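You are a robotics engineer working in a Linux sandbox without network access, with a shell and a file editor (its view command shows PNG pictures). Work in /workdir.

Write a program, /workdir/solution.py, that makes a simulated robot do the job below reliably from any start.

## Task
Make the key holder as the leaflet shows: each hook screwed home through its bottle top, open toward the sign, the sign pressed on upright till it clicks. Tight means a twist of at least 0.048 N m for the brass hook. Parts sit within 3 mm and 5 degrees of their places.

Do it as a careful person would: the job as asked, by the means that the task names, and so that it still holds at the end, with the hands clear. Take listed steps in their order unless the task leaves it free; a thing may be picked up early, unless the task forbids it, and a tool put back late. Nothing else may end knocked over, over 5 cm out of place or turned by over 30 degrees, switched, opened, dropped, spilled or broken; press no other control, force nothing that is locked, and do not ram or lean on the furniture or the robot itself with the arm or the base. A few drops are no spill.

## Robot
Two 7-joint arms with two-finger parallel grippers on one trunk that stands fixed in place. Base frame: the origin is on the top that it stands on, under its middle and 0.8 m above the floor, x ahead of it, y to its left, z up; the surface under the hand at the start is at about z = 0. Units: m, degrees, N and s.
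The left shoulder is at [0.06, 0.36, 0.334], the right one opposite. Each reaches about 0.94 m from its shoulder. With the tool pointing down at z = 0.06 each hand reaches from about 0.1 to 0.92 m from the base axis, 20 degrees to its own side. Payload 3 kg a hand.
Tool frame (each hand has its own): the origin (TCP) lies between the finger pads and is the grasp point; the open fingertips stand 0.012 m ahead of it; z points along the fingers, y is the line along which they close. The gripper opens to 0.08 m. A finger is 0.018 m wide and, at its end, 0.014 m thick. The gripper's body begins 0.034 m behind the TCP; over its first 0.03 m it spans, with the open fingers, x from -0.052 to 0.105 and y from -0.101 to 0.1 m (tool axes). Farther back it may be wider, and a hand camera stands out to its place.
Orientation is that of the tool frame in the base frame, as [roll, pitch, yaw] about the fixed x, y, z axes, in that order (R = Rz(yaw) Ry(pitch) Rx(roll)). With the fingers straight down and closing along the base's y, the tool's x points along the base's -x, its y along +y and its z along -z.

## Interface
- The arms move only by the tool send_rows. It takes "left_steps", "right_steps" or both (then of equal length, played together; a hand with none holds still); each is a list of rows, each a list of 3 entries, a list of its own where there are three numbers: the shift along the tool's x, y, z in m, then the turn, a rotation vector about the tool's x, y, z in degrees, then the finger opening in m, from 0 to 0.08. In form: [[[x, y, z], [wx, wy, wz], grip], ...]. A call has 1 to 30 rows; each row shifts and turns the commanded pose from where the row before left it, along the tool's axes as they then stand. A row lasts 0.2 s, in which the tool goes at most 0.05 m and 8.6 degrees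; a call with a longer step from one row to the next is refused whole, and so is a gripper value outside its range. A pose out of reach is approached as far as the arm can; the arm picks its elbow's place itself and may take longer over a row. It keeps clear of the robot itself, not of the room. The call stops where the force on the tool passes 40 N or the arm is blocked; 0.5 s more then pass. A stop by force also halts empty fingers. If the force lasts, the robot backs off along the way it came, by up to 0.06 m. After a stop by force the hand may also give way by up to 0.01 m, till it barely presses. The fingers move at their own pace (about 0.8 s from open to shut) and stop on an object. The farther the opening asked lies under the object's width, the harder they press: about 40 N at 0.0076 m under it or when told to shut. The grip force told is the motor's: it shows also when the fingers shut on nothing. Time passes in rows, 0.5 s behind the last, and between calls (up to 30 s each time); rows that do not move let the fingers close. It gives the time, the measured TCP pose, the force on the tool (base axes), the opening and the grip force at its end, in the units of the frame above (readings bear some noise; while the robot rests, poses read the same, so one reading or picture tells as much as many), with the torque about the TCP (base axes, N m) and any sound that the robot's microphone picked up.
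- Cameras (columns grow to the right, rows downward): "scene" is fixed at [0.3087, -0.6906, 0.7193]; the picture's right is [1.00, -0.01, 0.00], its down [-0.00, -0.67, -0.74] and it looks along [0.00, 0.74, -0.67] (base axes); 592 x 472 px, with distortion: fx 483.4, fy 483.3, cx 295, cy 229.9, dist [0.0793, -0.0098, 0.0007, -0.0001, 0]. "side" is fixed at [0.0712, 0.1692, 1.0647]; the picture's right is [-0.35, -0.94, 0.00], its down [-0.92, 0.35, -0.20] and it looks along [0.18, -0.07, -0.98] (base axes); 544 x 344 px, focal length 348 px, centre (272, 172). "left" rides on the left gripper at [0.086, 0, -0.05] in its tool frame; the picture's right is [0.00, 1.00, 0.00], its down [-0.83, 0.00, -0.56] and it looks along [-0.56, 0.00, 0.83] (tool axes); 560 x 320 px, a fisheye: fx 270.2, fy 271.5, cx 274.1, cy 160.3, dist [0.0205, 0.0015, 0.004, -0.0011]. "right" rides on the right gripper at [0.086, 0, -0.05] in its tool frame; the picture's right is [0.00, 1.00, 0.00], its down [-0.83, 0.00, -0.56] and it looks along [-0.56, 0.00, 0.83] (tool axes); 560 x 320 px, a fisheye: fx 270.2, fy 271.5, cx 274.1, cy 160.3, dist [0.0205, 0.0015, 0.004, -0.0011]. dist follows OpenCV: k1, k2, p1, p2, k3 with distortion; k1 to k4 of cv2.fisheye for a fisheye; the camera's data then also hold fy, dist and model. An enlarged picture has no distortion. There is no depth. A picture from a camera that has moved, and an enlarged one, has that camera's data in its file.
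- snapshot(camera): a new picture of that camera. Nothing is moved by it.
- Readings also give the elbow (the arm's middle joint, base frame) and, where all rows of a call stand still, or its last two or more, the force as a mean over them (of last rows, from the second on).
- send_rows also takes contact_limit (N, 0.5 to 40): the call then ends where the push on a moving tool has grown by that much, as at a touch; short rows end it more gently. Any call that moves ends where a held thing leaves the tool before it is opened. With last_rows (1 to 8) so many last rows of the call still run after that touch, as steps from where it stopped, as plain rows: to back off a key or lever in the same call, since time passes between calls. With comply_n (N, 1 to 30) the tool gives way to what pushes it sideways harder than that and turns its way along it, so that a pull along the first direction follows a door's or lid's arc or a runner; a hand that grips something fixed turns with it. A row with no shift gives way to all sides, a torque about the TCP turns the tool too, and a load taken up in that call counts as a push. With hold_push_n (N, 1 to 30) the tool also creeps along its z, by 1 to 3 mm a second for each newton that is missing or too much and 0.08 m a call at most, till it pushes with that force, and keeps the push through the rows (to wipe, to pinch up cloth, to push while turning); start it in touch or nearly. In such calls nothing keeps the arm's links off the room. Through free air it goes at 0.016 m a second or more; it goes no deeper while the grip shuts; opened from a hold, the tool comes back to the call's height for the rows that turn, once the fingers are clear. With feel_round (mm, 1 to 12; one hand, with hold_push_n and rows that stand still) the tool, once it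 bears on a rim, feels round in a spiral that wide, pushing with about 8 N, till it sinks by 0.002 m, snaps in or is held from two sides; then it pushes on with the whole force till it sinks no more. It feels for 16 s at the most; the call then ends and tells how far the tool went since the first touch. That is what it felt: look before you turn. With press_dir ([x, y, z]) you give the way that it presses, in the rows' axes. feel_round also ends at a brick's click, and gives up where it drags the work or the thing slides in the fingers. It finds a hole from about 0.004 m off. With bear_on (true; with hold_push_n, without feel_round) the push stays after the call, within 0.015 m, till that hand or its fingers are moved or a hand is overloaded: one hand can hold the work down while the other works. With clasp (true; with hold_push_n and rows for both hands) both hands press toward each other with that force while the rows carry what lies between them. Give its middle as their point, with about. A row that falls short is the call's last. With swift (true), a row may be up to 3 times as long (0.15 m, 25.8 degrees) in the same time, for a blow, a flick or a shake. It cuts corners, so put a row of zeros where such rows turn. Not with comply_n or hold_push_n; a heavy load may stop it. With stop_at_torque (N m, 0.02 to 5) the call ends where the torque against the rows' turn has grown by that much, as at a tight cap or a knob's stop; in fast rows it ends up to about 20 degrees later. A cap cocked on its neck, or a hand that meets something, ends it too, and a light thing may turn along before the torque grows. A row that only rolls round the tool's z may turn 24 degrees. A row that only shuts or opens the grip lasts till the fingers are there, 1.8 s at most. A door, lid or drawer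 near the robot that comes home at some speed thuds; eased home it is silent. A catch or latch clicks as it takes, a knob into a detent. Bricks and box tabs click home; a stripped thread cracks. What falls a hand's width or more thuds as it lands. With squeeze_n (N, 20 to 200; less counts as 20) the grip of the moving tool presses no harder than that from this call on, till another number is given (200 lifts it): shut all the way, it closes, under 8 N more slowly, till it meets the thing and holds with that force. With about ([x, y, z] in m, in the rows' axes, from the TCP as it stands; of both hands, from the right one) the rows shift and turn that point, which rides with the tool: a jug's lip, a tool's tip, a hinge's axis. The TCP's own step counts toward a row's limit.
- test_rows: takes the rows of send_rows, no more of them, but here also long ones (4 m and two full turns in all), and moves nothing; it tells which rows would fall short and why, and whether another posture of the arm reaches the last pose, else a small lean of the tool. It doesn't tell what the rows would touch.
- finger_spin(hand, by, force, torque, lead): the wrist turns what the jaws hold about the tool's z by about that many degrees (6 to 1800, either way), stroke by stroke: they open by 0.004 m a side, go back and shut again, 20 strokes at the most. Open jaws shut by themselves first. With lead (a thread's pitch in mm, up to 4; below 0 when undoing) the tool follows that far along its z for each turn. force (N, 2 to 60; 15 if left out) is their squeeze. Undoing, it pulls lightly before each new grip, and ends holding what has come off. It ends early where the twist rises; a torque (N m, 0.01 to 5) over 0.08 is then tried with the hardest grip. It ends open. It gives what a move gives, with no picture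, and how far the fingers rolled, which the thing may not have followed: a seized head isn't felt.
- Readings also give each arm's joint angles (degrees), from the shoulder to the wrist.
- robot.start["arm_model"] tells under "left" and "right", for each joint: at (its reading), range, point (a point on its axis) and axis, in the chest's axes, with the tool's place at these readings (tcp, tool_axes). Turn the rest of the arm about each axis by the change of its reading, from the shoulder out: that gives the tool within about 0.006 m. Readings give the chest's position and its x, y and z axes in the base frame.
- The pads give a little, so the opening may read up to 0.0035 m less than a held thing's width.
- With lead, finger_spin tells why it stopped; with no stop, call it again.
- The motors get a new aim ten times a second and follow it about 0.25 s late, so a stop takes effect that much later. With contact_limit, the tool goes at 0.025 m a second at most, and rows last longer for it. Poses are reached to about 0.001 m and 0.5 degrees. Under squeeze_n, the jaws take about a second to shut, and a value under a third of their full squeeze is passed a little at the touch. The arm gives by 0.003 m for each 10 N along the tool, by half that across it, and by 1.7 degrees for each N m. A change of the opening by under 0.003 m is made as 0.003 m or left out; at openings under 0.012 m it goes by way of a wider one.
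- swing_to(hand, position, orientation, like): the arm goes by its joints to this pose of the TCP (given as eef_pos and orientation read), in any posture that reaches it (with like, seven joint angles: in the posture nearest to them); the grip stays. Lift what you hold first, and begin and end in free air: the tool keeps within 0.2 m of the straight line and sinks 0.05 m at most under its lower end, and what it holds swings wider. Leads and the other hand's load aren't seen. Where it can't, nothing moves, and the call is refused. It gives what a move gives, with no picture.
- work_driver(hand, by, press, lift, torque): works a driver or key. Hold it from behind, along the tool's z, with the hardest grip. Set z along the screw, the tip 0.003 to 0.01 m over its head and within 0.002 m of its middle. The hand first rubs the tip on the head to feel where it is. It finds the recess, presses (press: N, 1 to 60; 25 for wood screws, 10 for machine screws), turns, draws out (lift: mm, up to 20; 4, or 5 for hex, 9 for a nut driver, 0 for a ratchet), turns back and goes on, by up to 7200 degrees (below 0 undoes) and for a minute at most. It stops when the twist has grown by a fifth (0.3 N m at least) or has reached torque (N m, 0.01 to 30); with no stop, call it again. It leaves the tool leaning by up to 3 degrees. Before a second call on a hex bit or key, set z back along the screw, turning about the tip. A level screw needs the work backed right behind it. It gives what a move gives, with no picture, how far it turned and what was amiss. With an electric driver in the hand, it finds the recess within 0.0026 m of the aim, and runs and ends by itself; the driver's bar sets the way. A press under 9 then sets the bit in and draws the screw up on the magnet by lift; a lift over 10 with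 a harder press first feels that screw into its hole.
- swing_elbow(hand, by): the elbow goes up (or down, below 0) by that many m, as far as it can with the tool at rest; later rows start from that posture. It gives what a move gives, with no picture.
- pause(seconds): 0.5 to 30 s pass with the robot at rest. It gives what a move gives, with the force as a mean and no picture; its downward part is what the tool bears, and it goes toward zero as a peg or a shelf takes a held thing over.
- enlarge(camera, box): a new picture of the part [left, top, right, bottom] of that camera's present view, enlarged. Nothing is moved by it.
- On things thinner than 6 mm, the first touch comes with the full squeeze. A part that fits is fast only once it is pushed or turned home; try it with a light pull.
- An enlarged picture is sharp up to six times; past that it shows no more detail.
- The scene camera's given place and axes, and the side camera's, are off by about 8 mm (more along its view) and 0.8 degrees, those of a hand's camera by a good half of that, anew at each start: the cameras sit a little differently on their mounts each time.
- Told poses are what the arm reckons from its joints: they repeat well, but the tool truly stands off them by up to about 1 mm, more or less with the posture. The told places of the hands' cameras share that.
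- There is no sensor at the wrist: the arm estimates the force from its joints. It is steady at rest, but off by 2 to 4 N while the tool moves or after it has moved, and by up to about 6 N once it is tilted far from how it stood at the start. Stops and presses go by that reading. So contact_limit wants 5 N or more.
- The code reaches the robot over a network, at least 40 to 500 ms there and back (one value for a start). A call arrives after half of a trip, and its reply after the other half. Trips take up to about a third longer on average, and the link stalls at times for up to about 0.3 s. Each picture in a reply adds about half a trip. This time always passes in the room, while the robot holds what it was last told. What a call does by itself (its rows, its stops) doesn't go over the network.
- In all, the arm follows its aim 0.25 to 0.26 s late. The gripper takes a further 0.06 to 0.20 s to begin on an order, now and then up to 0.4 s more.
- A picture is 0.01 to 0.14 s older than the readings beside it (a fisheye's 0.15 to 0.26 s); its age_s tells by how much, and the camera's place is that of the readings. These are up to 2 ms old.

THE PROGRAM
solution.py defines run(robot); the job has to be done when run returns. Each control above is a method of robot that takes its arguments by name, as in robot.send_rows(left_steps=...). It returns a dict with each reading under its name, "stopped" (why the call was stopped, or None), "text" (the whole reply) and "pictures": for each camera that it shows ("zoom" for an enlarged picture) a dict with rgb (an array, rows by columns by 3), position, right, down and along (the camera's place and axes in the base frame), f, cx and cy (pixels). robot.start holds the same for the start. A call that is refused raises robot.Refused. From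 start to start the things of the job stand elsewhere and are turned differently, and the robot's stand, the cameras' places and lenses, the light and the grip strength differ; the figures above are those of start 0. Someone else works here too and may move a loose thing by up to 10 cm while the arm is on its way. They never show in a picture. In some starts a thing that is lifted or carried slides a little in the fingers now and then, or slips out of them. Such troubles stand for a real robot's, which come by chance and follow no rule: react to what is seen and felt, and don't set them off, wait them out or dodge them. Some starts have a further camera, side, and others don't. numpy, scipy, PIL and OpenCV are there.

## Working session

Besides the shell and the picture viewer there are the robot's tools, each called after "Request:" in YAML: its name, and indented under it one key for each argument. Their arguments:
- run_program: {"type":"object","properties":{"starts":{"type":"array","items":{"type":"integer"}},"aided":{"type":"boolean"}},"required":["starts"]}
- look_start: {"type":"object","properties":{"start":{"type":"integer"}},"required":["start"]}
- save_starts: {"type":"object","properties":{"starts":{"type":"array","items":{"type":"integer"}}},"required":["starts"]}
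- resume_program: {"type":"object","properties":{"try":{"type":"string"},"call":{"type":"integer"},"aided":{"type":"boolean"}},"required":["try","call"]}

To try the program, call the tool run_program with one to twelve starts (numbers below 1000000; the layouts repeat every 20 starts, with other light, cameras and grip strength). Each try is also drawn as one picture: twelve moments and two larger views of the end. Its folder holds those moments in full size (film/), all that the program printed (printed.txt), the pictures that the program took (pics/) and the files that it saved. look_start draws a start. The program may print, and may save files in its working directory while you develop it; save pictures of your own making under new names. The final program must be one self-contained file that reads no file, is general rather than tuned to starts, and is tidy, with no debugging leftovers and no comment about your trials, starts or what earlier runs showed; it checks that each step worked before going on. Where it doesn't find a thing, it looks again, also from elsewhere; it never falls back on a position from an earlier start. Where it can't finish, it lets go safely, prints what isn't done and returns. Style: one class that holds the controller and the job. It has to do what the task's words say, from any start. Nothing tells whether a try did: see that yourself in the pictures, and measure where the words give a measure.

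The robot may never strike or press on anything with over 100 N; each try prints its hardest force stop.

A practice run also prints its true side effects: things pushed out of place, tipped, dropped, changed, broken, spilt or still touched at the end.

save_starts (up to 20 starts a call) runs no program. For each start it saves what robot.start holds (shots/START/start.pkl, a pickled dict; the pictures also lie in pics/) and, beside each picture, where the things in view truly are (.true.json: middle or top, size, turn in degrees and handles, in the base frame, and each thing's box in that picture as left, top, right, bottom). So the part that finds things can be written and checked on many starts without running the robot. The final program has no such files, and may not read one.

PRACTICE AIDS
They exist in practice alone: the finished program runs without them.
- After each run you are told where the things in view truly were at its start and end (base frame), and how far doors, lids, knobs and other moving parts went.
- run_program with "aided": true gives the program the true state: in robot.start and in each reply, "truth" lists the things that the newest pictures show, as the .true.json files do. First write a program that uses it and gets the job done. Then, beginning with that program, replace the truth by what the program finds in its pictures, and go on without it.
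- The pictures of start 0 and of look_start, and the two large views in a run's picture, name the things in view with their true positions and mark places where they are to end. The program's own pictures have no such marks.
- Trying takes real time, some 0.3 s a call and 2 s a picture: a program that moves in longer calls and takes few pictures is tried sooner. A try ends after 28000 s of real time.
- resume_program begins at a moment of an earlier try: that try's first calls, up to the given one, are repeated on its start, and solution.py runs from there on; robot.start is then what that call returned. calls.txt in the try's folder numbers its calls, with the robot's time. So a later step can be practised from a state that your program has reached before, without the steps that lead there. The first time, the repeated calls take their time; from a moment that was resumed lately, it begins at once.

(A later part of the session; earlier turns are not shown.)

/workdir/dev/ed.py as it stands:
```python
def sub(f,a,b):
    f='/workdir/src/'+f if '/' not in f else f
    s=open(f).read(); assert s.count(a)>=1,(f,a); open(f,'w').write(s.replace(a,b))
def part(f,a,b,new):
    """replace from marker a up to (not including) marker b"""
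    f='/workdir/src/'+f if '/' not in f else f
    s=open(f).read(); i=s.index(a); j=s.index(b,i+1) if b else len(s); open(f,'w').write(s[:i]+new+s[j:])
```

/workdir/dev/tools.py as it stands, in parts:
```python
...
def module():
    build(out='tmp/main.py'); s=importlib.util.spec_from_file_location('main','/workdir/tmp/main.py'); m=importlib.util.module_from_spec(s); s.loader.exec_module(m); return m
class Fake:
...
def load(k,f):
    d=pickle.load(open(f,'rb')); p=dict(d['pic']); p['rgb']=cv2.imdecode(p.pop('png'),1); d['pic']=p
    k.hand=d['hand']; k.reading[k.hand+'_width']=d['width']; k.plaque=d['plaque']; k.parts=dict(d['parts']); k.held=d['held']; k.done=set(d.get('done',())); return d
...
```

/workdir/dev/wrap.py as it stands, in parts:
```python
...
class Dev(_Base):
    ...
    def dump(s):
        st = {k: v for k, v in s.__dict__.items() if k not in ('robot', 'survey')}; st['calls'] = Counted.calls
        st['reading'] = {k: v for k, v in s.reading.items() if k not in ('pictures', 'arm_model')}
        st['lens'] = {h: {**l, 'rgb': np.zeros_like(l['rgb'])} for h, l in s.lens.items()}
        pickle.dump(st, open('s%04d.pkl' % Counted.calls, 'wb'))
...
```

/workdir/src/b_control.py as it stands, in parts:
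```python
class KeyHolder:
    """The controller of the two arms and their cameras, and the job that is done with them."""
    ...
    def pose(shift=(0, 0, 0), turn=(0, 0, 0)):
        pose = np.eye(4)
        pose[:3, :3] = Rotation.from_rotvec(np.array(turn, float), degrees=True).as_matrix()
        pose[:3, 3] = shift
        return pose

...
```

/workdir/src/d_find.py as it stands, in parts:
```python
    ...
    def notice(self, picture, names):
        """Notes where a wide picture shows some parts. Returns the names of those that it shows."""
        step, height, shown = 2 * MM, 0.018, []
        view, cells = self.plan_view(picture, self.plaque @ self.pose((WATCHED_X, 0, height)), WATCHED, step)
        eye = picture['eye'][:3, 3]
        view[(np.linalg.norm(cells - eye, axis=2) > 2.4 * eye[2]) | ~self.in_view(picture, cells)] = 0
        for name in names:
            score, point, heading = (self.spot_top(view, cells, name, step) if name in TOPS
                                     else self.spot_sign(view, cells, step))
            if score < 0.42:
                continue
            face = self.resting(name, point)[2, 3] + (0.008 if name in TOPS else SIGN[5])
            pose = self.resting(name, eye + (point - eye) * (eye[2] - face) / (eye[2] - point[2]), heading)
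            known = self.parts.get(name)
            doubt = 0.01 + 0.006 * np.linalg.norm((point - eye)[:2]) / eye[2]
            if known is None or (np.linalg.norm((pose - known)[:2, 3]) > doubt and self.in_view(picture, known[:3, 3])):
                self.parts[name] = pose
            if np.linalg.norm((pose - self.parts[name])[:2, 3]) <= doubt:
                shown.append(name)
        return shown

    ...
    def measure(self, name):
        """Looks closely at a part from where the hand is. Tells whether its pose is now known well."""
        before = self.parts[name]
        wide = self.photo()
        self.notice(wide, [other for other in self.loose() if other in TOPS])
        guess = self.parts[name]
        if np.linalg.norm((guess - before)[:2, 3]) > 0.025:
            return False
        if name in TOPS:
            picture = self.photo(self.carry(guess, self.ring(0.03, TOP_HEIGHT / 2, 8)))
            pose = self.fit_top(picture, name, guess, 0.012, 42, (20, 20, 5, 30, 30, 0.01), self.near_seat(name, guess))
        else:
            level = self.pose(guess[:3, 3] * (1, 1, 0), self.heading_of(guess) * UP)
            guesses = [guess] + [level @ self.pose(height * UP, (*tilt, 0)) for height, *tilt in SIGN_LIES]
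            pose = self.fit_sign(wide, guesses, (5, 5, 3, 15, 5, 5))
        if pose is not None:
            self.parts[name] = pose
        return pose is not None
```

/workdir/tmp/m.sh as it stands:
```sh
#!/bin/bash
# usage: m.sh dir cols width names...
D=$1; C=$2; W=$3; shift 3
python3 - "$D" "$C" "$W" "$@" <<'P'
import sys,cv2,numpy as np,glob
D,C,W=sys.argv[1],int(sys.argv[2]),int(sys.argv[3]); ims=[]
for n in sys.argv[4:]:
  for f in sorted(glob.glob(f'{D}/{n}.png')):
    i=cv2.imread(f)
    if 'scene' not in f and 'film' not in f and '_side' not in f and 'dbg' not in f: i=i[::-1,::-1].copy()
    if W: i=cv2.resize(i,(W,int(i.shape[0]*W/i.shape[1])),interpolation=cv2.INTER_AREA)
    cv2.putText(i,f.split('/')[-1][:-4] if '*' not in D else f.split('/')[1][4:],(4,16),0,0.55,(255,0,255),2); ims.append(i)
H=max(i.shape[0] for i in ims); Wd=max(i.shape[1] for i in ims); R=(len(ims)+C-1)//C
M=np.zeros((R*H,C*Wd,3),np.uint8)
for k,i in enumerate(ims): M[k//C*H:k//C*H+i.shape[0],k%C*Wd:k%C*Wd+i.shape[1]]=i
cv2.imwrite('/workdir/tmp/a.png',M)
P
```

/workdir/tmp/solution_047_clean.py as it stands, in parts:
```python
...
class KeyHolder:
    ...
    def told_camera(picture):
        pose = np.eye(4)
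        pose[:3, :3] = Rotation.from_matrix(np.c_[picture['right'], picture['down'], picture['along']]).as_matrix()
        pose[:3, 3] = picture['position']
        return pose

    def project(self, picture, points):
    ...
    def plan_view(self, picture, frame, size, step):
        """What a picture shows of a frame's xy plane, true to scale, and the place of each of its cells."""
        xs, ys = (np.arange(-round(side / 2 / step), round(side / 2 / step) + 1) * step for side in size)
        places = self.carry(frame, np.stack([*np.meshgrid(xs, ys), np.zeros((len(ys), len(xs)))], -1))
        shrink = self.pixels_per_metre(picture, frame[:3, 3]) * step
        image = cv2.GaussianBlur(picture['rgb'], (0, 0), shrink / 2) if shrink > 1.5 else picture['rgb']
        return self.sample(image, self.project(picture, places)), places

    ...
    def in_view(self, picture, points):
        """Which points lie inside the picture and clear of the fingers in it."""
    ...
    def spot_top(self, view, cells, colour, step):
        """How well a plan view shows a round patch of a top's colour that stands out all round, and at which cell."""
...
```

```bash
cd /workdir && sed -n '/def plan_view/,$p' src/c_camera.py
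```

```text
    def plan_view(self, picture, frame, size, step):
        """What a picture shows of a frame's xy plane, true to scale, and the place of each of its cells."""
        xs, ys = (np.arange(-round(side / 2 / step), round(side / 2 / step) + 1) * step for side in size)
        places = self.carry(frame, np.stack([*np.meshgrid(xs, ys), np.zeros((len(ys), len(xs)))], -1))
        shrink = self.pixels_per_metre(picture, frame[:3, 3]) * step
        image = cv2.GaussianBlur(picture['rgb'], (0, 0), shrink / 2) if shrink > 1.5 else picture['rgb']
        return self.sample(image, self.project(picture, places)), places

    def likeness(self, rgb, tint, leniency=0.0):
        """From 0 to 1, how well each pixel has a colour."""
        hue, leeway, least = tint
        hsv = cv2.cvtColor(rgb.astype(np.float32) / 255, cv2.COLOR_RGB2HSV)
        leeway = leeway * (1 + leniency) * (0.6 + 0.8 * hsv[..., 1])
        return (np.clip(1.5 - np.abs(self.wrapped(hsv[..., 0] - hue)) / leeway, 0, 1)
                * np.clip((hsv[..., 1] - least * (1 - leniency / 2)) / 0.15 + 0.5, 0, 1)
                * np.clip(hsv[..., 2] / 0.05 - 1, 0, 1)).astype(np.float32)

    @staticmethod
    def contrast(picture):
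        """The picture in colours in which shading counts less than a change of hue."""
        lab = cv2.cvtColor(picture['rgb'].astype(np.float32) / 255, cv2.COLOR_RGB2Lab)
        return lab * np.float32((0.6, 1, 1))

    def find_hole(self, picture, point, radius, leeway, tint):
        """The pixel of a hole with the tint all round it, within leeway of where a point shows. Else None."""
        scale = self.pixels_per_metre(picture, point)
        zoom = 4 / (radius * scale)
        half = int(leeway * scale * zoom) + 10
        steps = np.arange(-half, half + 1) / zoom
        pixels = self.project(picture, point) + np.stack(np.meshgrid(steps, steps), -1)
        image = cv2.GaussianBlur(picture['rgb'], (0, 0), 0.5 / zoom) if zoom < 0.7 else picture['rgb']
        patch = self.sample(image, pixels).astype(np.float32)
        smooth = cv2.GaussianBlur(patch, (0, 0), 1.5)
        around = np.array([np.roll(smooth, np.round(shift[1::-1]).astype(int), (0, 1))
                           for shift in self.ring(8.5, count=12)])
        brighter = np.maximum(np.linalg.norm(around, axis=3), np.linalg.norm(smooth, axis=2))
        score = np.min(np.linalg.norm(around - smooth, axis=3) / (brighter + 1), 0)
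        score *= np.mean([self.likeness(shifted, tint, 1.0) for shifted in around], 0)
        row, column = np.add(np.unravel_index(score[9:-9, 9:-9].argmax(), score[9:-9, 9:-9].shape), 9)
        if score[row, column] < 0.15:
            return None
        near, rim = np.s_[row - 7:row + 8, column - 7:column + 8], np.median(around[:, row, column], 0)
        inward = smooth[row, column] - rim
        weights = np.clip(2 * (patch[near] - rim) @ inward / (inward @ inward + 1e-6) - 0.4, 1e-6, 1)[..., None]
        return (pixels[near] * weights).sum((0, 1)) / weights.sum()

    # ---- Fitting outlines to pictures ----

    @staticmethod
    def closed(corners):
        return np.stack([corners, np.roll(corners, -1, 0)], 1)

    @staticmethod
    def dotted(pieces):
        """Points along the straight pieces of an outline, with its direction at each."""
        lengths = np.linalg.norm(pieces[:, 1] - pieces[:, 0], axis=1)
        counts = np.ceil(lengths / (2 * MM)).astype(int)
        shares = np.concatenate([(np.arange(count) + 0.5) / count for count in counts])[:, None]
        first, last = np.repeat(pieces, counts, 0).transpose(1, 0, 2)
        return first + (last - first) * shares, (last - first) / np.repeat(lengths, counts)[:, None]

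    def silhouette(self, picture, pose, profile, count=48):
        """The outline, in its own frame, of a turned part with a profile of (radius, height)."""
        points = np.vstack([self.ring(radius, height, count) for radius, height in profile])
        pixels = self.project(picture, self.carry(pose, points)).astype(np.float32)
        return self.closed(points[cv2.convexHull(pixels, returnPoints=False)[:, 0]])

    def in_view(self, picture, points):
        """Which points lie inside the picture and clear of the fingers in it."""
        pixels = self.project(picture, points)
        size = picture['rgb'].shape[1::-1]
        covered = np.zeros(size[::-1], np.uint8)
        half = self.width() / 2 - MM
        for side in (1, -1):
            for solid in ((-0.0095, 0.0095, half, half + 0.017, -0.008, FINGERTIP + MM),
                          (-0.011, 0.011, half + 0.002, half + 0.028, -0.034, -0.006)):
                corners = self.project(picture, self.carry(picture['tool'], self.filled(solid, 1) * (1, side, 1)))
                cv2.fillConvexPoly(covered, cv2.convexHull(corners.astype(np.int32)), 1)
        inside = np.clip(pixels, 3, np.subtract(size, 4))
        return np.all(inside == pixels, -1) & (covered[inside[..., 1].astype(int), inside[..., 0].astype(int)] == 0)

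    def edges(self, picture, image, points, tangents, reach):
        """Across the outline at each point, the strongest edge within reach: its pixel, normal and strength."""
        pixels = self.project(picture, points)
        along = self.project(picture, points + 0.1 * MM * tangents) - pixels
        along /= np.linalg.norm(along, axis=1, keepdims=True) + 1e-9
        normals = along[:, ::-1] * (1, -1)
        offsets = np.arange(-np.ceil(2 * reach) - 2, np.ceil(2 * reach) + 3) / 2
        across = pixels[:, None] + offsets[:, None] * normals[:, None]
        profiles = np.mean([self.sample(image, across + slide * along[:, None]) for slide in (-1.5, 0, 1.5)], 0)
        slopes = np.linalg.norm(profiles[:, 2:] - profiles[:, :-2], axis=2)
        best = (slopes * (1 - 0.4 * (offsets[1:-1] / offsets[-1]) ** 2))[:, 1:-1].argmax(1) + 1
        before, peak, after = (slopes[np.arange(len(best)), best + shift] for shift in (-1, 0, 1))
        between = np.clip((after - before) / (2 * np.maximum(2 * peak - before - after, 1e-6)), -1, 1)
        return pixels + (offsets[best + 1] + between / 2)[:, None] * normals, normals, peak

    def fit(self, picture, guess, outline, slack, reaches, start=None):
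        """The pose at which a part's outline lies on the picture's edges, and the share of it that does.

        Slack tells how far the pose may be off the guess: in mm along its axes and in degrees about them.
        """
        image = cv2.GaussianBlur(self.contrast(picture), (0, 0), 0.8)
        step = self.between(guess, guess if start is None else start)
        change, slack = np.r_[step[:3, 3] / MM, self.turn_of(step)], np.array(slack, float)
        scale = self.pixels_per_metre(picture, guess[:3, 3]) * MM
        noise = max(0.12 * scale, 0.35)

        def placed(change):
            return guess @ self.pose(change[:3] * MM, change[3:])

        for reach in reaches:
            points, tangents = self.dotted(outline(placed(change)))
            seen = self.in_view(picture, self.carry(placed(change), points))
            if seen.sum() < 0.3 * len(seen):
                return guess, 0.0
            points, tangents = points[seen], tangents[seen] @ placed(change)[:3, :3].T
            found, normals, strength = self.edges(picture, image, self.carry(placed(change), points), tangents,
                                                  reach * scale)
            trust = np.clip(strength / np.median(strength), 0, 1) * 20 / len(points)

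            def misses(change):
                return np.sum((self.project(picture, self.carry(placed(change), points)) - found) * normals, 1) / noise

            for _ in range(3):
                miss = misses(change)
                slopes = np.array([(misses(change + nudge) - miss) / 0.01 for nudge in 0.01 * np.eye(6)])
                weighted = slopes * trust / (1 + (miss / max(1.5, reach * scale / noise / 3)) ** 2)
                change = change - np.linalg.solve(weighted @ slopes.T + np.diag(slack ** -2),
                                                  weighted @ miss + change / slack ** 2)
        return placed(change), np.mean((np.abs(misses(change)) < 2) & (strength > 0.7))

    def best_of(self, picture, poses, points, tangents, walls):
        """Of many poses, the one that puts most of an outline on edges; a point counts where its wall shows."""
        scale = self.pixels_per_metre(picture, poses[0, :3, 3]) * MM
        image = cv2.GaussianBlur(self.contrast(picture), (0, 0), 0.45 * scale)
        axes = poses[:, :3, :3].transpose(0, 2, 1)
        places = points @ axes + poses[:, None, :3, 3]
        pixels = self.project(picture, places)
        along = self.project(picture, places + MM * tangents @ axes) - pixels
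        along /= np.linalg.norm(along, axis=2, keepdims=True) + 1e-9
        down, right = (self.sample(slope, pixels) * scale for slope in np.gradient(image, axis=(0, 1)))
        strength = np.linalg.norm(right * along[..., 1:] - down * along[..., :1], axis=2)
        shown = np.sum((walls @ axes) * (picture['eye'][:3, 3] - places), 2) > 0
        return poses[np.argmax(np.sum(shown * strength / (strength + 6), 1) / (shown.sum(1) + 4))]

    def top_outline(self, picture, pose, sunk):
        """The outline of a top and its hole; of one that may be sunk in a seat, without its foot."""
        outer = self.silhouette(picture, pose, TOP_PROFILE)
        if sunk:
            outer = outer[outer[..., 2].min(1) > TOP_HEIGHT / 2]
        return np.vstack([outer, self.closed(self.ring(TOP_HOLE, TOP_HEIGHT, 16))])

    def fit_top(self, picture, colour, guess, leeway, tilts, slack, sunk=False):
        """The pose of a top in an enlarged picture: first by its hole, then by its outline. None if it isn't there."""
        face = self.carry(guess, (0, 0, TOP_HEIGHT))
        hole = self.find_hole(picture, face, TOP_HOLE, leeway, TOPS[colour])
        if hole is None:
            return None
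        eye, ray = picture['eye'][:3, 3], self.sight(picture, hole)
        faces = eye + np.outer(np.linalg.norm(face - eye) + np.linspace(-leeway, leeway, 9), ray)
        turns = self.filled((-tilts, tilts, -tilts, tilts, 0, 0), 6)
        turns = np.array([guess @ self.pose(turn=turn) for turn in turns if np.linalg.norm(turn) <= tilts + 4])
        poses = np.repeat(turns, len(faces), 0)
        poses[:, :3, 3] = np.tile(faces, (len(turns), 1)) - TOP_HEIGHT * poses[:, :3, 2]
        circle = self.ring(1.0, count=32)
        rims = np.vstack([self.ring(*TOP_PROFILE[2], 32), self.ring(*TOP_PROFILE[0], 32)])
        start = self.best_of(picture, poses, rims, np.tile(np.cross(UP, circle), (2, 1)),
                             np.vstack([np.tile(UP, (32, 1)), circle * (not sunk)]))
        pose, share = self.fit(picture, guess, lambda pose: self.top_outline(picture, pose, sunk), slack,
                               (1.3, 0.9, 0.6, 0.45), start)
        return pose if share > 0.6 else None

    def fit_seat(self, picture, colour):
        """The frame of a seat's floor from an enlarged picture, or None if it doesn't show."""
        guess = self.seat(colour)
        hole = self.find_hole(picture, guess[:3, 3], PILOT_RADIUS, 0.005, TEAL)
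        if hole is None:
            return None
        guess[:3, 3] = self.at_height(picture, hole, guess[2, 3])
        outline = np.vstack([self.closed(self.ring(PILOT_RADIUS, 0.0, 24)),
                             self.closed(self.ring(SEAT_RADIUS, PLAQUE[5] - SEAT_FLOOR))])
        return self.fit(picture, guess, lambda pose: outline, (1, 1, 0.5, 0.05, 0.05, 0.01), (0.5, 0.35, 0.3))[0]

    def fit_pegs(self, picture):
        """The frame in which the sign lies on the plaque, from the two pegs in a picture. None if one doesn't show."""
        guess, places = self.sign_place(), []
        for side in (1, -1):
            foot = guess @ self.pose((side * PEG_Y, 0, 0))
            view, cells = self.plan_view(picture, self.raised(foot, 0.004), (0.026, 0.026), 0.25 * MM)
            lab = self.contrast({'rgb': view})
            brown = cv2.filter2D(lab[..., 1] - np.median(lab[..., 1]), -1, self.disc(17))[26:-26, 26:-26]
            if brown.max() < 8:
                return None
            start = foot.copy()
            start[:2, 3] = cells[26:-26, 26:-26].reshape(-1, 3)[brown.argmax(), :2]
            pose, share = self.fit(picture, start, lambda pose: self.silhouette(picture, pose, PEG_PROFILE),
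                                   (2, 2, 0.05, 0.05, 0.05, 0.01), (1.2, 0.8, 0.5))
            if share < 0.5:
                return None
            places.append(pose[:3, 3])
        eye, along = picture['eye'][:3, 3], places[0] - places[1]
        stretch = 2 * PEG_Y / np.linalg.norm(along)
        if abs(stretch - 1) > 0.03:
            return None
        return self.pose(eye + (np.mean(places, 0) - eye) * stretch, np.degrees(np.arctan2(along[1], along[0])) * UP)

    @staticmethod
    def disc(radius):
        rows, columns = np.ogrid[-radius:radius + 1, -radius:radius + 1]
        inside = (np.hypot(rows, columns) <= radius).astype(np.float32)
        return inside / inside.sum()

    def drawing(self, outlines, heading, half, step):
        """Filled outlines, turned by a heading, on a square of cells about their origin."""
        canvas = np.zeros((8 * half + 4,) * 2, np.uint8)
        turned = self.pose(turn=heading * UP)[:2, :2]
        for outline in outlines:
            cv2.fillPoly(canvas, [np.round(outline @ turned.T * 4 / step + 4 * half + 1.5).astype(np.int32)], 255)
        return cv2.resize(canvas, (2 * half + 1,) * 2, interpolation=cv2.INTER_AREA).astype(np.float32) / 255

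    def sign_outline(self):
        face = self.filled(SIGN[:4] + (SIGN[5],) * 2, 1)[[0, 1, 3, 2]]
        return np.vstack([self.closed(face)] + [self.closed(np.c_[letter, np.full(len(letter), SIGN[5])])
                                                for letter in LETTERS])

    def find_word(self, picture, guess):
        """The pose, in the plane of a guess and near it, at which the sign's word shows. None if it doesn't."""
        step, best, pose = 0.5 * MM, 0.55, None
        view, cells = self.plan_view(picture, guess @ self.pose((0, 0, SIGN[5])), (0.08, 0.08), step)
        for heading in np.add.outer((0, 180), np.arange(-12, 13, 4)).ravel():
            word = self.drawing(LETTERS, heading, 50, step)[22:-22]
            match = cv2.matchTemplate(-view[..., 1].astype(np.float32), word, cv2.TM_CCOEFF_NORMED)
            row, column = np.unravel_index(match.argmax(), match.shape)
            if match.max() > best:
                best, pose = match.max(), guess @ self.pose(turn=heading * UP)
                pose[:3, 3] = cells[row + 28, column + 50] - SIGN[5] * guess[:3, 2]
        return pose

    def fit_sign(self, picture, guesses, slack):
        """The pose of the sign: first by its word, near one of the guesses, then by all its edges. Else None."""
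        outline, best, pose = self.sign_outline(), 0.6, None
        for guess in guesses:
            start = self.find_word(picture, guess) if best < 0.88 else None
            if start is not None:
                fitted, share = self.fit(picture, start, lambda pose: outline, slack, (1.5, 1.2, 1.0, 0.8, 0.6))
                if share > best:
                    best, pose = share + 0.03, fitted
        return pose

    def hook_outline(self, picture, pose):
        """The edges of a hook, in its own frame, that the wire itself doesn't hide from the camera."""
        eye = self.carry(np.linalg.inv(pose), picture['eye'][:3, 3])
        wire = np.vstack([np.linspace(first, last, int(np.linalg.norm(last - first) / (2 * MM)) + 1, endpoint=False)
                          for first, last in zip(WIRE, WIRE[1:])] + [WIRE[-1:]])
        pieces = self.closed(wire)[:-1]
        aside = np.cross(pieces[:, 1] - pieces[:, 0], pieces[:, 0] - eye)[:, None]
        aside *= WIRE_RADIUS / (np.linalg.norm(aside, axis=2, keepdims=True) + 1e-12)
        thread = self.silhouette(picture, pose, THREAD_PROFILE, 8)
        pieces = np.vstack([pieces + aside, pieces - aside, self.silhouette(picture, pose, COLLAR_PROFILE, 24),
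                            thread[thread[..., 2].min(1) < THREAD_PROFILE[0][1]]])
        rays = pieces.mean(1) - eye
        lengths = np.linalg.norm(rays, axis=1, keepdims=True)
        along = rays / lengths @ (wire - eye).T
        hidden = (along < lengths - 3 * MM) & (np.sum((wire - eye) ** 2, 1) - along ** 2 < (0.8 * WIRE_RADIUS) ** 2)
        return pieces[~hidden.any(1)]

    def fit_hook(self, picture, guess, moves, slack, sunk=False):
        """The pose of a hook: first the likeliest moves from the guess, then each by all its edges. Else None."""
        def outline(pose):
            pieces = self.hook_outline(picture, pose)
            return pieces[pieces[..., 2].min(1) > THREAD_PROFILE[0][1] + MM] if sunk else pieces

        points, tangents = self.dotted(outline(guess))
        toward = self.carry(np.linalg.inv(guess), picture['eye'][:3, 3]) - points
        poses = np.array([guess @ self.pose(move[:3] * MM, move[3:]) for move in moves])
        starts = [self.best_of(picture, batch, points, tangents, toward) for batch in np.array_split(poses, 15)]
        pose, share = max((self.fit(picture, guess, outline, slack, (1.0, 0.8, 0.6, 0.45), start) for start in starts),
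                          key=lambda fitted: fitted[1])
        return pose if share > 0.45 else None

    def brass_lines(self, name, picture, point):
        """From 0 to 1, how much each pixel round a point looks like brass wire that is no other hook's."""
        scale = self.pixels_per_metre(picture, point) * MM
        behind = cv2.medianBlur(picture['rgb'], 2 * int(6 * scale) + 1)
        thin = self.contrast(picture) - self.contrast({'rgb': behind})
        tinted = np.linalg.norm(thin, axis=2) * self.likeness(picture['rgb'], BRASS)
        lines = np.tanh(np.maximum(thin[..., 2] - 2, tinted) / 12)
        for other, pose in self.parts.items():
            if other.endswith('hook') and other != name:
                wire = self.project(picture, self.carry(pose, WIRE)).astype(np.int32)
                cv2.polylines(lines, [wire], False, 0.0, int(7 * scale))
        return lines, scale

    def trace_hook(self, name, pictures, poses, spread):
        """Breeds poses of a hook toward the one whose wire lies on brass in all pictures. Returns it and its score.

        Spread tells how far the poses may be off, in mm.
        """
        wire = self.dotted(self.closed(np.vstack([WIRE, HOOK_TIP]))[:-1])[0][::2]
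        middle, chance = wire.mean(0), np.random.default_rng(0)
        views = [(picture, *self.brass_lines(name, picture, poses[:, :3, 3].mean(0))) for picture in pictures]
        for stride in np.geomspace(spread, 0.25, 22):
            points = wire @ poses[:, :3, :3].transpose(0, 2, 1) + poses[:, None, :3, 3]
            found = [self.sample(cv2.GaussianBlur(lines, (0, 0), (0.9 + 0.35 * stride) * scale),
                                 self.project(picture, points)) for picture, lines, scale in views]
            facing = np.max([np.abs(poses[:, :3, 1] @ picture['eye'][:3, 2]) for picture in pictures], 0)
            scores = np.mean(np.sqrt(np.maximum(found, 0)), (0, 2)) * facing ** (0.03 + 0.05 * stride)
            best = poses[np.argsort(-scores)[:int(12 + 25 * stride)]]
            moves = np.tile(np.eye(4), (3000, 1, 1))
            sizes = stride * chance.uniform(0.2, 1, (3000, 1))
            moves[:, :3, :3] = Rotation.from_rotvec(3 * sizes * chance.normal(size=(3000, 3)), degrees=True).as_matrix()
            moves[:, :3, 3] = middle - moves[:, :3, :3] @ middle + sizes * MM * chance.normal(size=(3000, 3))
            poses = np.vstack([best, best[chance.integers(len(best), size=3000)] @ moves])
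        return poses[0], scores.max()

    def lying_hooks(self, name, picture):
        """Poses of a flat hook, turned every way, for each place round the board at which a picture shows brass."""
        frame = self.plaque @ self.pose((0, 0, 0.025))
        lines, scale = self.brass_lines(name, picture, frame[:3, 3])
        lines = cv2.GaussianBlur(lines, (0, 0), 1.5 * scale)
        view, cells = self.plan_view({**picture, 'rgb': lines}, frame, (0.42, 0.8), 2 * MM)
        view[~self.in_view(picture, cells) | (view < cv2.dilate(view, np.ones((3, 3))))] = 0
        places = cells.reshape(-1, 3)[np.argsort(-view.ravel())[:400]]
        turns = np.array([self.pose(turn=heading * UP) @ self.pose(turn=(side, 0, 0))
                          for heading in range(0, 360, 10) for side in (90, -90)])
        poses = np.tile(turns, (len(places), 1, 1))
        poses[:, :3, 3] = np.repeat(places, len(turns), 0) - poses[:, :3, :3] @ WIRE[-4]
        return poses
```

```bash
cd /workdir && cat > tmp/t18.py <<'EOF'
import sys; sys.path.insert(0,'/workdir/dev')
import tools,json,cv2,glob,numpy as np
m=tools.module(); np.set_printoptions(suppress=True,precision=3)
def pic(k,f):
    p=json.load(open(f[:-4]+'.json')); p['rgb']=cv2.imread(f)[:,:,::-1].copy()
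    for key in('position','right','down','along'): p[key]=np.array(p[key])
    p['eye']=k.told_camera(p); h='left' if 'left' in f.split('/')[-1] else 'right'; k.hand=h
    p['tool']=p['eye']@np.linalg.inv(k.mount[h]); return p
if __name__=='__main__':
  k=m.KeyHolder(tools.Fake()); k.plaque=k.pose((0.295,-0.09,0))
  for f in sorted(glob.glob('runs/047_start128/pics/*t.png')):
    n=int(f.split('/')[-1][:3])
    if not 60<n<135: continue
    p=pic(k,f); k.reading[k.hand+'_width']=0.06
    view,cells=k.plan_view(p,k.plaque@k.pose((m.WATCHED_X,0,0.018)),m.WATCHED,0.002); eye=p['eye'][:3,3]
    view[(np.linalg.norm(cells-eye,axis=2)>2.4*eye[2])|~k.in_view(p,cells)]=0
    s,pt,_=k.spot_top(view,cells,'orange',0.002); print(f[-13:],'%.2f'%s,pt, k.project(p,pt).round())
EOF
python3 tmp/t18.py
```

```text
064_right.png 0.50 [0.408 0.084 0.018] [256. 221.]
068_right.png 0.93 [0.376 0.102 0.018] [335. 156.]
072_right.png 0.48 [0.408 0.084 0.018] [253. 223.]
076_right.png 0.97 [0.38  0.108 0.018] [298. 218.]
080_right.png 0.48 [0.408 0.084 0.018] [252. 220.]
084_right.png 0.97 [0.376 0.112 0.018] [230. 218.]
088_right.png 0.48 [0.408 0.084 0.018] [252. 223.]
/093_left.png 0.83 [0.372 0.108 0.018] [232. 111.]
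/096_left.png 0.44 [0.41  0.08  0.018] [257. 230.]
/100_left.png 0.97 [0.384 0.102 0.018] [332. 162.]
/103_left.png 0.46 [0.41  0.08  0.018] [249. 225.]
/107_left.png 0.97 [0.378 0.112 0.018] [231. 217.]
/111_left.png 0.48 [0.41  0.082 0.018] [250. 225.]
/115_left.png 0.95 [0.38  0.1   0.018] [292. 118.]
/118_left.png 0.45 [0.41  0.08  0.018] [248. 224.]
/122_left.png 0.97 [0.374 0.106 0.018] [225. 133.]
/125_left.png 0.48 [0.41  0.08  0.018] [248. 224.]
130_right.png 0.95 [0.384 0.106 0.018] [302. 218.]
134_right.png 0.43 [0.408 0.084 0.018] [265. 219.]
```

```bash
cd /workdir && cat > tmp/t19.py <<'EOF'
import sys; sys.path.insert(0,'/workdir/dev')
import tools,glob,numpy as np,pickle,random
m=tools.module(); np.set_printoptions(suppress=True,precision=3)
k=m.KeyHolder(tools.Fake())
F=sorted(glob.glob('runs/0[2-4]*/d*_wide.pkl')); print(len(F)); random.seed(1); random.shuffle(F); R=[]
for f in F[:900]:
    try: d=tools.load(k,f)
    except Exception as e: continue
    if not d.get('truth') or k.plaque is None: continue
    p=d['pic']
    view,cells=k.plan_view(p,k.plaque@k.pose((m.WATCHED_X,0,0.018)),m.WATCHED,0.002); eye=p['eye'][:3,3]
    view[(np.linalg.norm(cells-eye,axis=2)>2.4*eye[2])|~k.in_view(p,cells)]=0
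    for c in m.TOPS:
        if c in k.done: continue
        t=[t for t in d['truth'] if 'drilled %s top'%c in t['name'] and 'centre' in t]
        if not t: continue
        s,pt,_=k.spot_top(view,cells,c,0.002)
        t=np.array(t[0]['centre']); q=eye+(pt-eye)*(eye[2]-t[2])/(eye[2]-pt[2])
        R.append((c,s,np.linalg.norm((q-t)[:2]),f,eye[2]))
pickle.dump(R,open('tmp/t19.pkl','wb'))
bins=[0.3,0.42,0.5,0.55,0.6,0.65,0.7,0.8,1.01]; print(bins)
for c in m.TOPS:
    for lab,sel in (('true',lambda r:r[2]<0.02),('false',lambda r:r[2]>=0.02)):
        print(c,lab,np.histogram([r[1] for r in R if r[0]==c and sel(r)],bins)[0])
print([(r[0],round(r[1],2),round(r[2],3),r[3][5:]) for r in R if r[2]>=0.02 and r[1]>0.5][:20])
EOF
time python3 tmp/t19.py
```

```text
1164
[0.3, 0.42, 0.5, 0.55, 0.6, 0.65, 0.7, 0.8, 1.01]
red true [  1   0   0   0   0   1   1 181]
red false [0 0 0 0 0 0 0 0]
orange true [  4   1   4   3   1   6  49 304]
orange false [7 2 0 0 0 0 0 0]
yellow true [  3   6   5   7  10   6  29 188]
yellow false [3 0 1 0 0 0 0 0]
green true [  6   1   2   3   3   1  14 271]
green false [0 0 0 0 0 0 0 0]
blue true [  6  10   1   2   0   0  11 327]
blue false [2 0 0 0 0 0 0 0]
[('yellow', np.float32(0.53), np.float64(0.631), '022_start12/d011_wide.pkl')]
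real	3m36.691s
user	3m28.354s
sys	0m12.613s
```

```bash
cd /workdir && cat > tmp/e3.py <<'EOF'
import sys; sys.path.insert(0,'/workdir/dev')
from ed import *
sub('d_find.py',"""            if score < 0.42:
                continue
""","""            known = self.parts.get(name)
            # A faint likeness is enough to find a lost part, but doesn't outweigh where one is known to be.
            if score < (0.42 if known is None else 0.6):
                continue
""")
sub('d_find.py',"""            known = self.parts.get(name)
            doubt = 0.01""","""            doubt = 0.01""")
sub('d_find.py',"""        guess = self.parts[name]
        if np.linalg.norm((guess - before)[:2, 3]) > 0.025:
            return False
""","""        # A sighting farther off stands only if the part doesn't show where it was.
        guess = self.parts[name] if np.linalg.norm((self.parts[name] - before)[:2, 3]) < 0.025 else before
""")
EOF
python3 tmp/e3.py; sed -n '/def notice/,/return shown/p;/def measure(/,$p' src/d_find.py; tmp/m.sh runs/047_start130/pics 3 420 036_right 037_zoom 051_right 055_right 056_zoom 061_left
```

```text
    def notice(self, picture, names):
        """Notes where a wide picture shows some parts. Returns the names of those that it shows."""
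        step, height, shown = 2 * MM, 0.018, []
        view, cells = self.plan_view(picture, self.plaque @ self.pose((WATCHED_X, 0, height)), WATCHED, step)
        eye = picture['eye'][:3, 3]
        view[(np.linalg.norm(cells - eye, axis=2) > 2.4 * eye[2]) | ~self.in_view(picture, cells)] = 0
        for name in names:
            score, point, heading = (self.spot_top(view, cells, name, step) if name in TOPS
                                     else self.spot_sign(view, cells, step))
            known = self.parts.get(name)
            # A faint likeness is enough to find a lost part, but doesn't outweigh where one is known to be.
            if score < (0.42 if known is None else 0.6):
                continue
            face = self.resting(name, point)[2, 3] + (0.008 if name in TOPS else SIGN[5])
            pose = self.resting(name, eye + (point - eye) * (eye[2] - face) / (eye[2] - point[2]), heading)
            doubt = 0.01 + 0.006 * np.linalg.norm((point - eye)[:2]) / eye[2]
            if known is None or (np.linalg.norm((pose - known)[:2, 3]) > doubt and self.in_view(picture, known[:3, 3])):
                self.parts[name] = pose
            if np.linalg.norm((pose - self.parts[name])[:2, 3]) <= doubt:
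                shown.append(name)
        return shown
    def measure(self, name):
        """Looks closely at a part from where the hand is. Tells whether its pose is now known well."""
        before = self.parts[name]
        wide = self.photo()
        self.notice(wide, [other for other in self.loose() if other in TOPS])
        # A sighting farther off stands only if the part doesn't show where it was.
        guess = self.parts[name] if np.linalg.norm((self.parts[name] - before)[:2, 3]) < 0.025 else before
        if name in TOPS:
            picture = self.photo(self.carry(guess, self.ring(0.03, TOP_HEIGHT / 2, 8)))
            pose = self.fit_top(picture, name, guess, 0.012, 42, (20, 20, 5, 30, 30, 0.01), self.near_seat(name, guess))
        else:
            level = self.pose(guess[:3, 3] * (1, 1, 0), self.heading_of(guess) * UP)
            guesses = [guess] + [level @ self.pose(height * UP, (*tilt, 0)) for height, *tilt in SIGN_LIES]
            pose = self.fit_sign(wide, guesses, (5, 5, 3, 15, 5, 5))
        if pose is not None:
            self.parts[name] = pose
        return pose is not None
```

View /workdir/tmp/a.png

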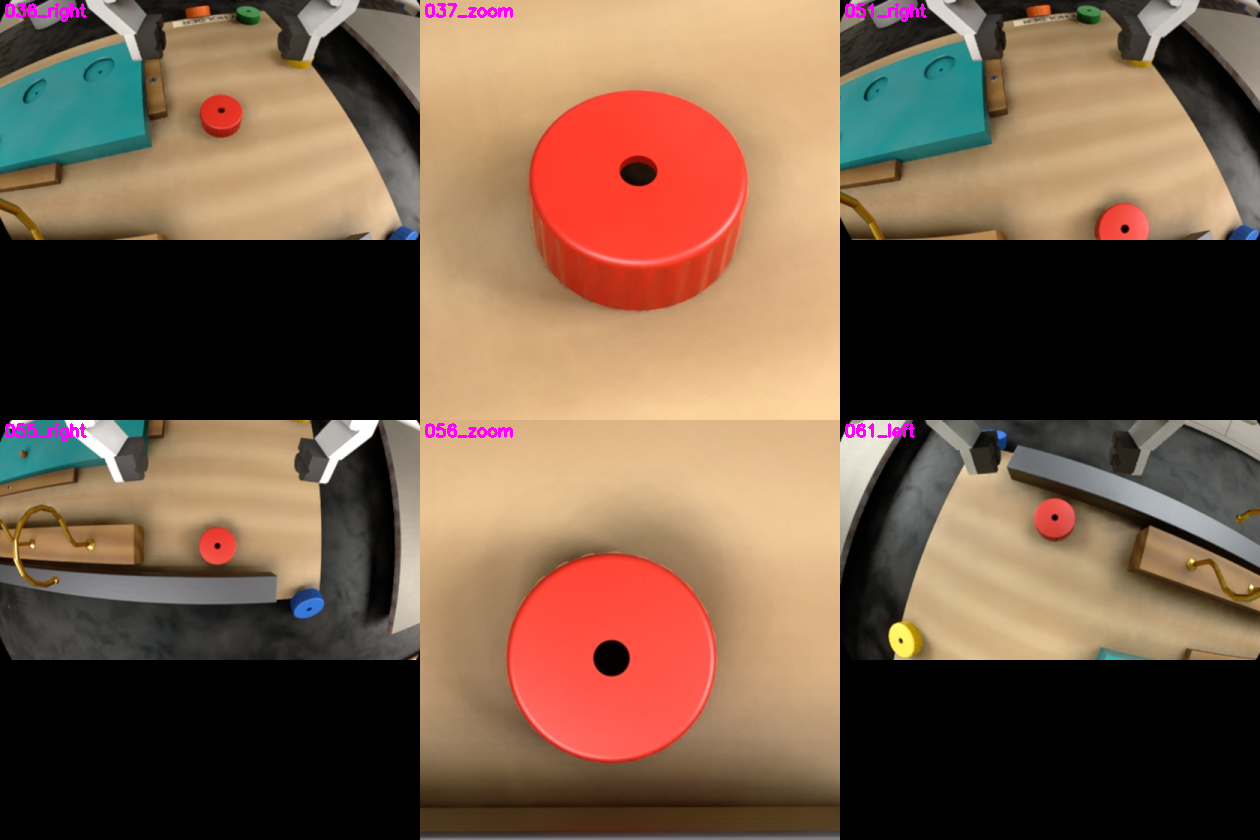

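```bash
cd /workdir && python3 dev/tools.py "VERBOSE=0; HOOKS=[]"
```

```text
(no output)
```

Request:
run_program:
  starts: [128,130]
  aided: true

```text
start 128: the program ran to its end; ended at 467 s after 246 calls; force stops 0; side effects: none; picture: runs/050_start128/film.png
truly, at the start (base frame, m): drilled red top middle [0.386, 0.192, 0.015], turned 47.0 degrees; drilled orange top middle [0.379, 0.107, 0.015], turned -7.0 degrees; drilled yellow top middle [0.189, 0.252, 0.015], turned 40.0 degrees; drilled green top middle [0.215, 0.158, 0.015], turned 168.0 degrees; drilled blue top middle [0.326, 0.254, 0.015], turned -11.0 degrees; brass hook middle [0.425, 0.06, 0.061], turned -90.0 degrees; brass hook middle [0.425, -0.015, 0.061], turned -90.0 degrees; brass hook middle [0.425, -0.09, 0.061], turned -90.0 degrees; brass hook middle [0.425, -0.165, 0.061], turned -90.0 degrees; brass hook middle [0.425, -0.24, 0.061], turned -90.0 degrees; white sign middle [0.3, -0.405, 0.016], turned 76.0 degrees; key holder leaflet middle [0.688, 0.014, 0.133], turned -98.0 degrees; key holder board middle [0.33, -0.09, 0.017], turned -90.0 degrees; cordless screwdriver middle [0.488, -0.607, 0.13], turned -28.0 degrees; direction switch middle [0.483, -0.609, 0.16], slid to 0.0 (shut 0.0, open 0.008); orange spray button middle [0.77, -0.57, 0.19], slid to -0.0 (shut 0.0, open 0.003)
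truly, at the end (base frame, m): drilled red top middle [0.273, 0.06, 0.029], turned 47.0 degrees; drilled orange top middle [0.273, -0.016, 0.029], turned 8.0 degrees; drilled yellow top middle [0.273, -0.09, 0.029], turned 3.0 degrees; drilled green top middle [0.273, -0.166, 0.029], turned 139.0 degrees; drilled blue top middle [0.273, -0.242, 0.029], turned -56.0 degrees; brass hook middle [0.425, 0.06, 0.061], turned -90.0 degrees; brass hook middle [0.425, -0.015, 0.061], turned -90.0 degrees; brass hook middle [0.425, -0.09, 0.061], turned -90.0 degrees; brass hook middle [0.425, -0.165, 0.061], turned -90.0 degrees; brass hook middle [0.425, -0.24, 0.061], turned -90.0 degrees; white sign middle [0.327, -0.091, 0.034], turned -90.0 degrees; cordless screwdriver middle [0.488, -0.607, 0.13], turned -28.0 degrees; bit holder middle [0.57, -0.651, 0.189], turned to 0.0 degrees (shut 0.0, open 360.0); screwdriver trigger middle [0.498, -0.612, 0.14], slid to -0.0 (shut 0.0, open 0.008); battery pack middle [0.487, -0.607, 0.03], turned -28.0 degrees; silver top board middle [0.36, 0.545, 0.024], turned -89.0 degrees
truly, parts that move: direction switch slides from 0 (shut) to 8 (open) mm: 0 at the start, 0 to 0 on the way, 0 at the end; orange spray button slides from 0 (shut) to 3 (open) mm: -0 at the start, -0 to -0 on the way, -0 at the end; bit holder turns from 0 (shut) to 360 (open) degrees: 0 at the start, 0 to 0 on the way, 0 at the end; screwdriver trigger slides from 0 (shut) to 8 (open) mm: -0 at the start, -0 to -0 on the way, -0 at the end
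[292]   MOVED sign [ 0.3   -0.405  0.016] [ 0.303 -0.393  0.016] 0
[292] TROUBLE RuntimeError('the sign left the fingers')
The key holder is made.

start 130: the program ran to its end; ended at 419 s after 226 calls; force stops 0; side effects: none; picture: runs/050_start130/film.png
truly, at the start (base frame, m): drilled red top middle [0.341, 0.252, 0.015], turned -13.0 degrees; drilled orange top middle [0.178, 0.269, 0.012], turned -21.0 degrees; drilled yellow top middle [0.291, 0.347, 0.015], turned 123.0 degrees; drilled green top middle [0.207, 0.326, 0.015], turned 36.0 degrees; drilled blue top middle [0.48, 0.345, 0.013], turned -145.0 degrees; brass hook middle [0.425, 0.16, 0.061], turned -90.0 degrees; brass hook middle [0.425, 0.085, 0.061], turned -90.0 degrees; brass hook middle [0.425, 0.01, 0.061], turned -90.0 degrees; brass hook middle [0.425, -0.065, 0.061], turned -90.0 degrees; brass hook middle [0.425, -0.14, 0.061], turned -90.0 degrees; white sign middle [0.257, -0.33, 0.016], turned 22.0 degrees; key holder leaflet middle [0.691, 0.184, 0.133], turned -80.0 degrees; key holder board middle [0.33, 0.01, 0.017], turned -90.0 degrees; silver top board middle [0.36, 0.645, 0.024], turned -89.0 degrees; teal plaque middle [0.295, 0.01, 0.022], turned -90.0 degrees; wooden hanger middle [0.668, 0.649, 0.006], turned -88.0 degrees
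truly, at the end (base frame, m): drilled red top middle [0.274, 0.159, 0.029], turned -13.0 degrees; drilled orange top middle [0.273, 0.084, 0.029], turned 87.0 degrees; drilled yellow top middle [0.273, 0.009, 0.029], turned 108.0 degrees; drilled green top middle [0.274, -0.066, 0.029], turned 8.0 degrees; drilled blue top middle [0.274, -0.14, 0.029], turned 169.0 degrees; brass hook middle [0.425, 0.16, 0.061], turned -90.0 degrees; brass hook middle [0.425, 0.085, 0.061], turned -90.0 degrees; brass hook middle [0.425, 0.01, 0.061], turned -90.0 degrees; brass hook middle [0.425, -0.065, 0.061], turned -90.0 degrees; brass hook middle [0.425, -0.14, 0.061], turned -90.0 degrees; white sign middle [0.327, 0.009, 0.034], turned -90.0 degrees; bit holder middle [0.57, -0.551, 0.189], turned to 0.0 degrees (shut 0.0, open 360.0); direction switch middle [0.483, -0.509, 0.16], slid to 0.0 (shut 0.0, open 0.008); cordless screwdriver middle [0.488, -0.507, 0.13], turned -28.0 degrees; screwdriver trigger middle [0.498, -0.512, 0.14], slid to -0.0 (shut 0.0, open 0.008); silver top board middle [0.36, 0.645, 0.024], turned -89.0 degrees
truly, parts that move: bit holder turns from 0 (shut) to 360 (open) degrees: 0 at the start, 0 to 0 on the way, 0 at the end; direction switch slides from 0 (shut) to 8 (open) mm: 0 at the start, 0 to 0 on the way, 0 at the end; screwdriver trigger slides from 0 (shut) to 8 (open) mm: -0 at the start, -0 to -0 on the way, -0 at the end
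The key holder is made.
```

```bash
cd /workdir && d=$(ls -d runs/*_start128 | tail -1); echo $d; grep -v "^\[[0-9]*\]     " $d/log.txt | cut -c1-170 | sed -n 14,48p; python3 dev/tools.py; awk 'length>120' solution.py | wc -l; cp solution.py tmp/solution_051_clean.py
```

```text
runs/050_start128
[80]  picked red right tilt 0 lean 0 heading 0 w 0.0292
[84]  #5 top red held [272.5  59.8  66.7] tilt 1.1 err [-1.5 -0.2 -0.3] ttilt 0 share 1.00 slid [-0.1  0.1  0.6]
[84]   seat [-1.7 -0.1 -1.4] share 0.73
[94]   noticed yellow [184.7 256.   11.6] tilt 30.0 err [-4.3  4.  -3.4] ttilt 0
[94]  #8 top red  [271.9  59.1  28.6] tilt 0.1 err [-1.1 -0.9 -0.4] ttilt 0 share 0.98 
[94] == -> True
[94] == seat_top orange call 47
[106]  #10 top orange  [378.7 107.4  14. ] tilt 0.3 err [-0.3  0.4 -1. ] ttilt 0 share 0.97 
[120]  picked orange right tilt 0 lean 1 heading 150 w 0.0289
[124]  #11 top orange held [272.4 -15.1  66.4] tilt 0.5 err [ 0.4  0.9 -0.6] ttilt 1 share 0.98 slid [ 0.4 -0.   0.3]
[124]   seat [ 0.3 -0.3  0.5] share 1.00
[133]  #14 top orange  [272.4 -15.4  28.5] tilt 0.2 err [-0.6  0.6 -0.5] ttilt 0 share 1.00 
[133] == -> True
[133] == seat_top yellow call 68
[140]  #16 top yellow  [188.1 252.5  15.4] tilt 0.3 err [-0.9  0.5  0.4] ttilt 0 share 1.00 
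[140]   refused 4 of 57 ['r [0.188 0.252 0.027] t0 [  0.55 236.82]', 'r [0.188 0.253 0.027] t0 [  0.55 251.82]'] 
[149]  #18 top yellow  [188.1 252.6  14.8] tilt 0.6 err [-0.9  0.6 -0.2] ttilt 0 share 1.00 
[149]   refused 4 of 57 ['r [0.188 0.253 0.026] t0 [  0.55 236.8 ]', 'r [0.188 0.253 0.026] t0 [  0.55 251.8 ]'] 
[165]  picked yellow right tilt 15 lean 16 heading 180 w 0.0288
[169]  #19 top yellow held [272.2 -89.6  68. ] tilt 0.1 err [ 0.2  0.4 -1. ] ttilt 1 share 1.00 slid [ 0.3  0.5 -0.6]
[169]   seat [ 0.5 -0.   0.5] share 0.70
[181]  #22 top yellow  [272.9 -89.8  29. ] tilt 0.4 err [-0.1  1.2 -0. ] ttilt 0 share 0.96 
[181] == -> True
[181] == seat_top green call 102
[187]  #24 top green  [214.7 158.6  14.1] tilt 0.0 err [-0.3  0.6 -0.9] ttilt 0 share 0.96 
[202]  picked green right tilt 0 lean 0 heading 180 w 0.0289
[208]  #25 top green held [ 272.3 -165.6   67. ] tilt 0.7 err [ 0.3  0.4 -1. ] ttilt 0 share 0.98 slid [0.2 0.2 0.4]
[208]   seat [ 1.2 -0.4  0.6] share 0.99
[220]  #28 top green  [ 273.  -165.6   28.9] tilt 0.1 err [-0.   0.4 -0.1] ttilt 0 share 1.00 
[220] == -> True
[220] == seat_top blue call 124
[233]  #30 top blue  [326.4 253.5  14.6] tilt 0.1 err [ 0.4 -0.5 -0.4] ttilt 0 share 0.99 
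[248]  picked blue left tilt 0 lean 0 heading 120 w 0.0292
[254]  #31 top blue held [ 271.8 -239.8   64.8] tilt 0.7 err [-0.2 -0.8 -0.2] ttilt 0 share 0.98 slid [ 0.5 -0.6  0.2]
[254]   seat [ 1.2 -2.7 -1. ] share 0.69
0
```

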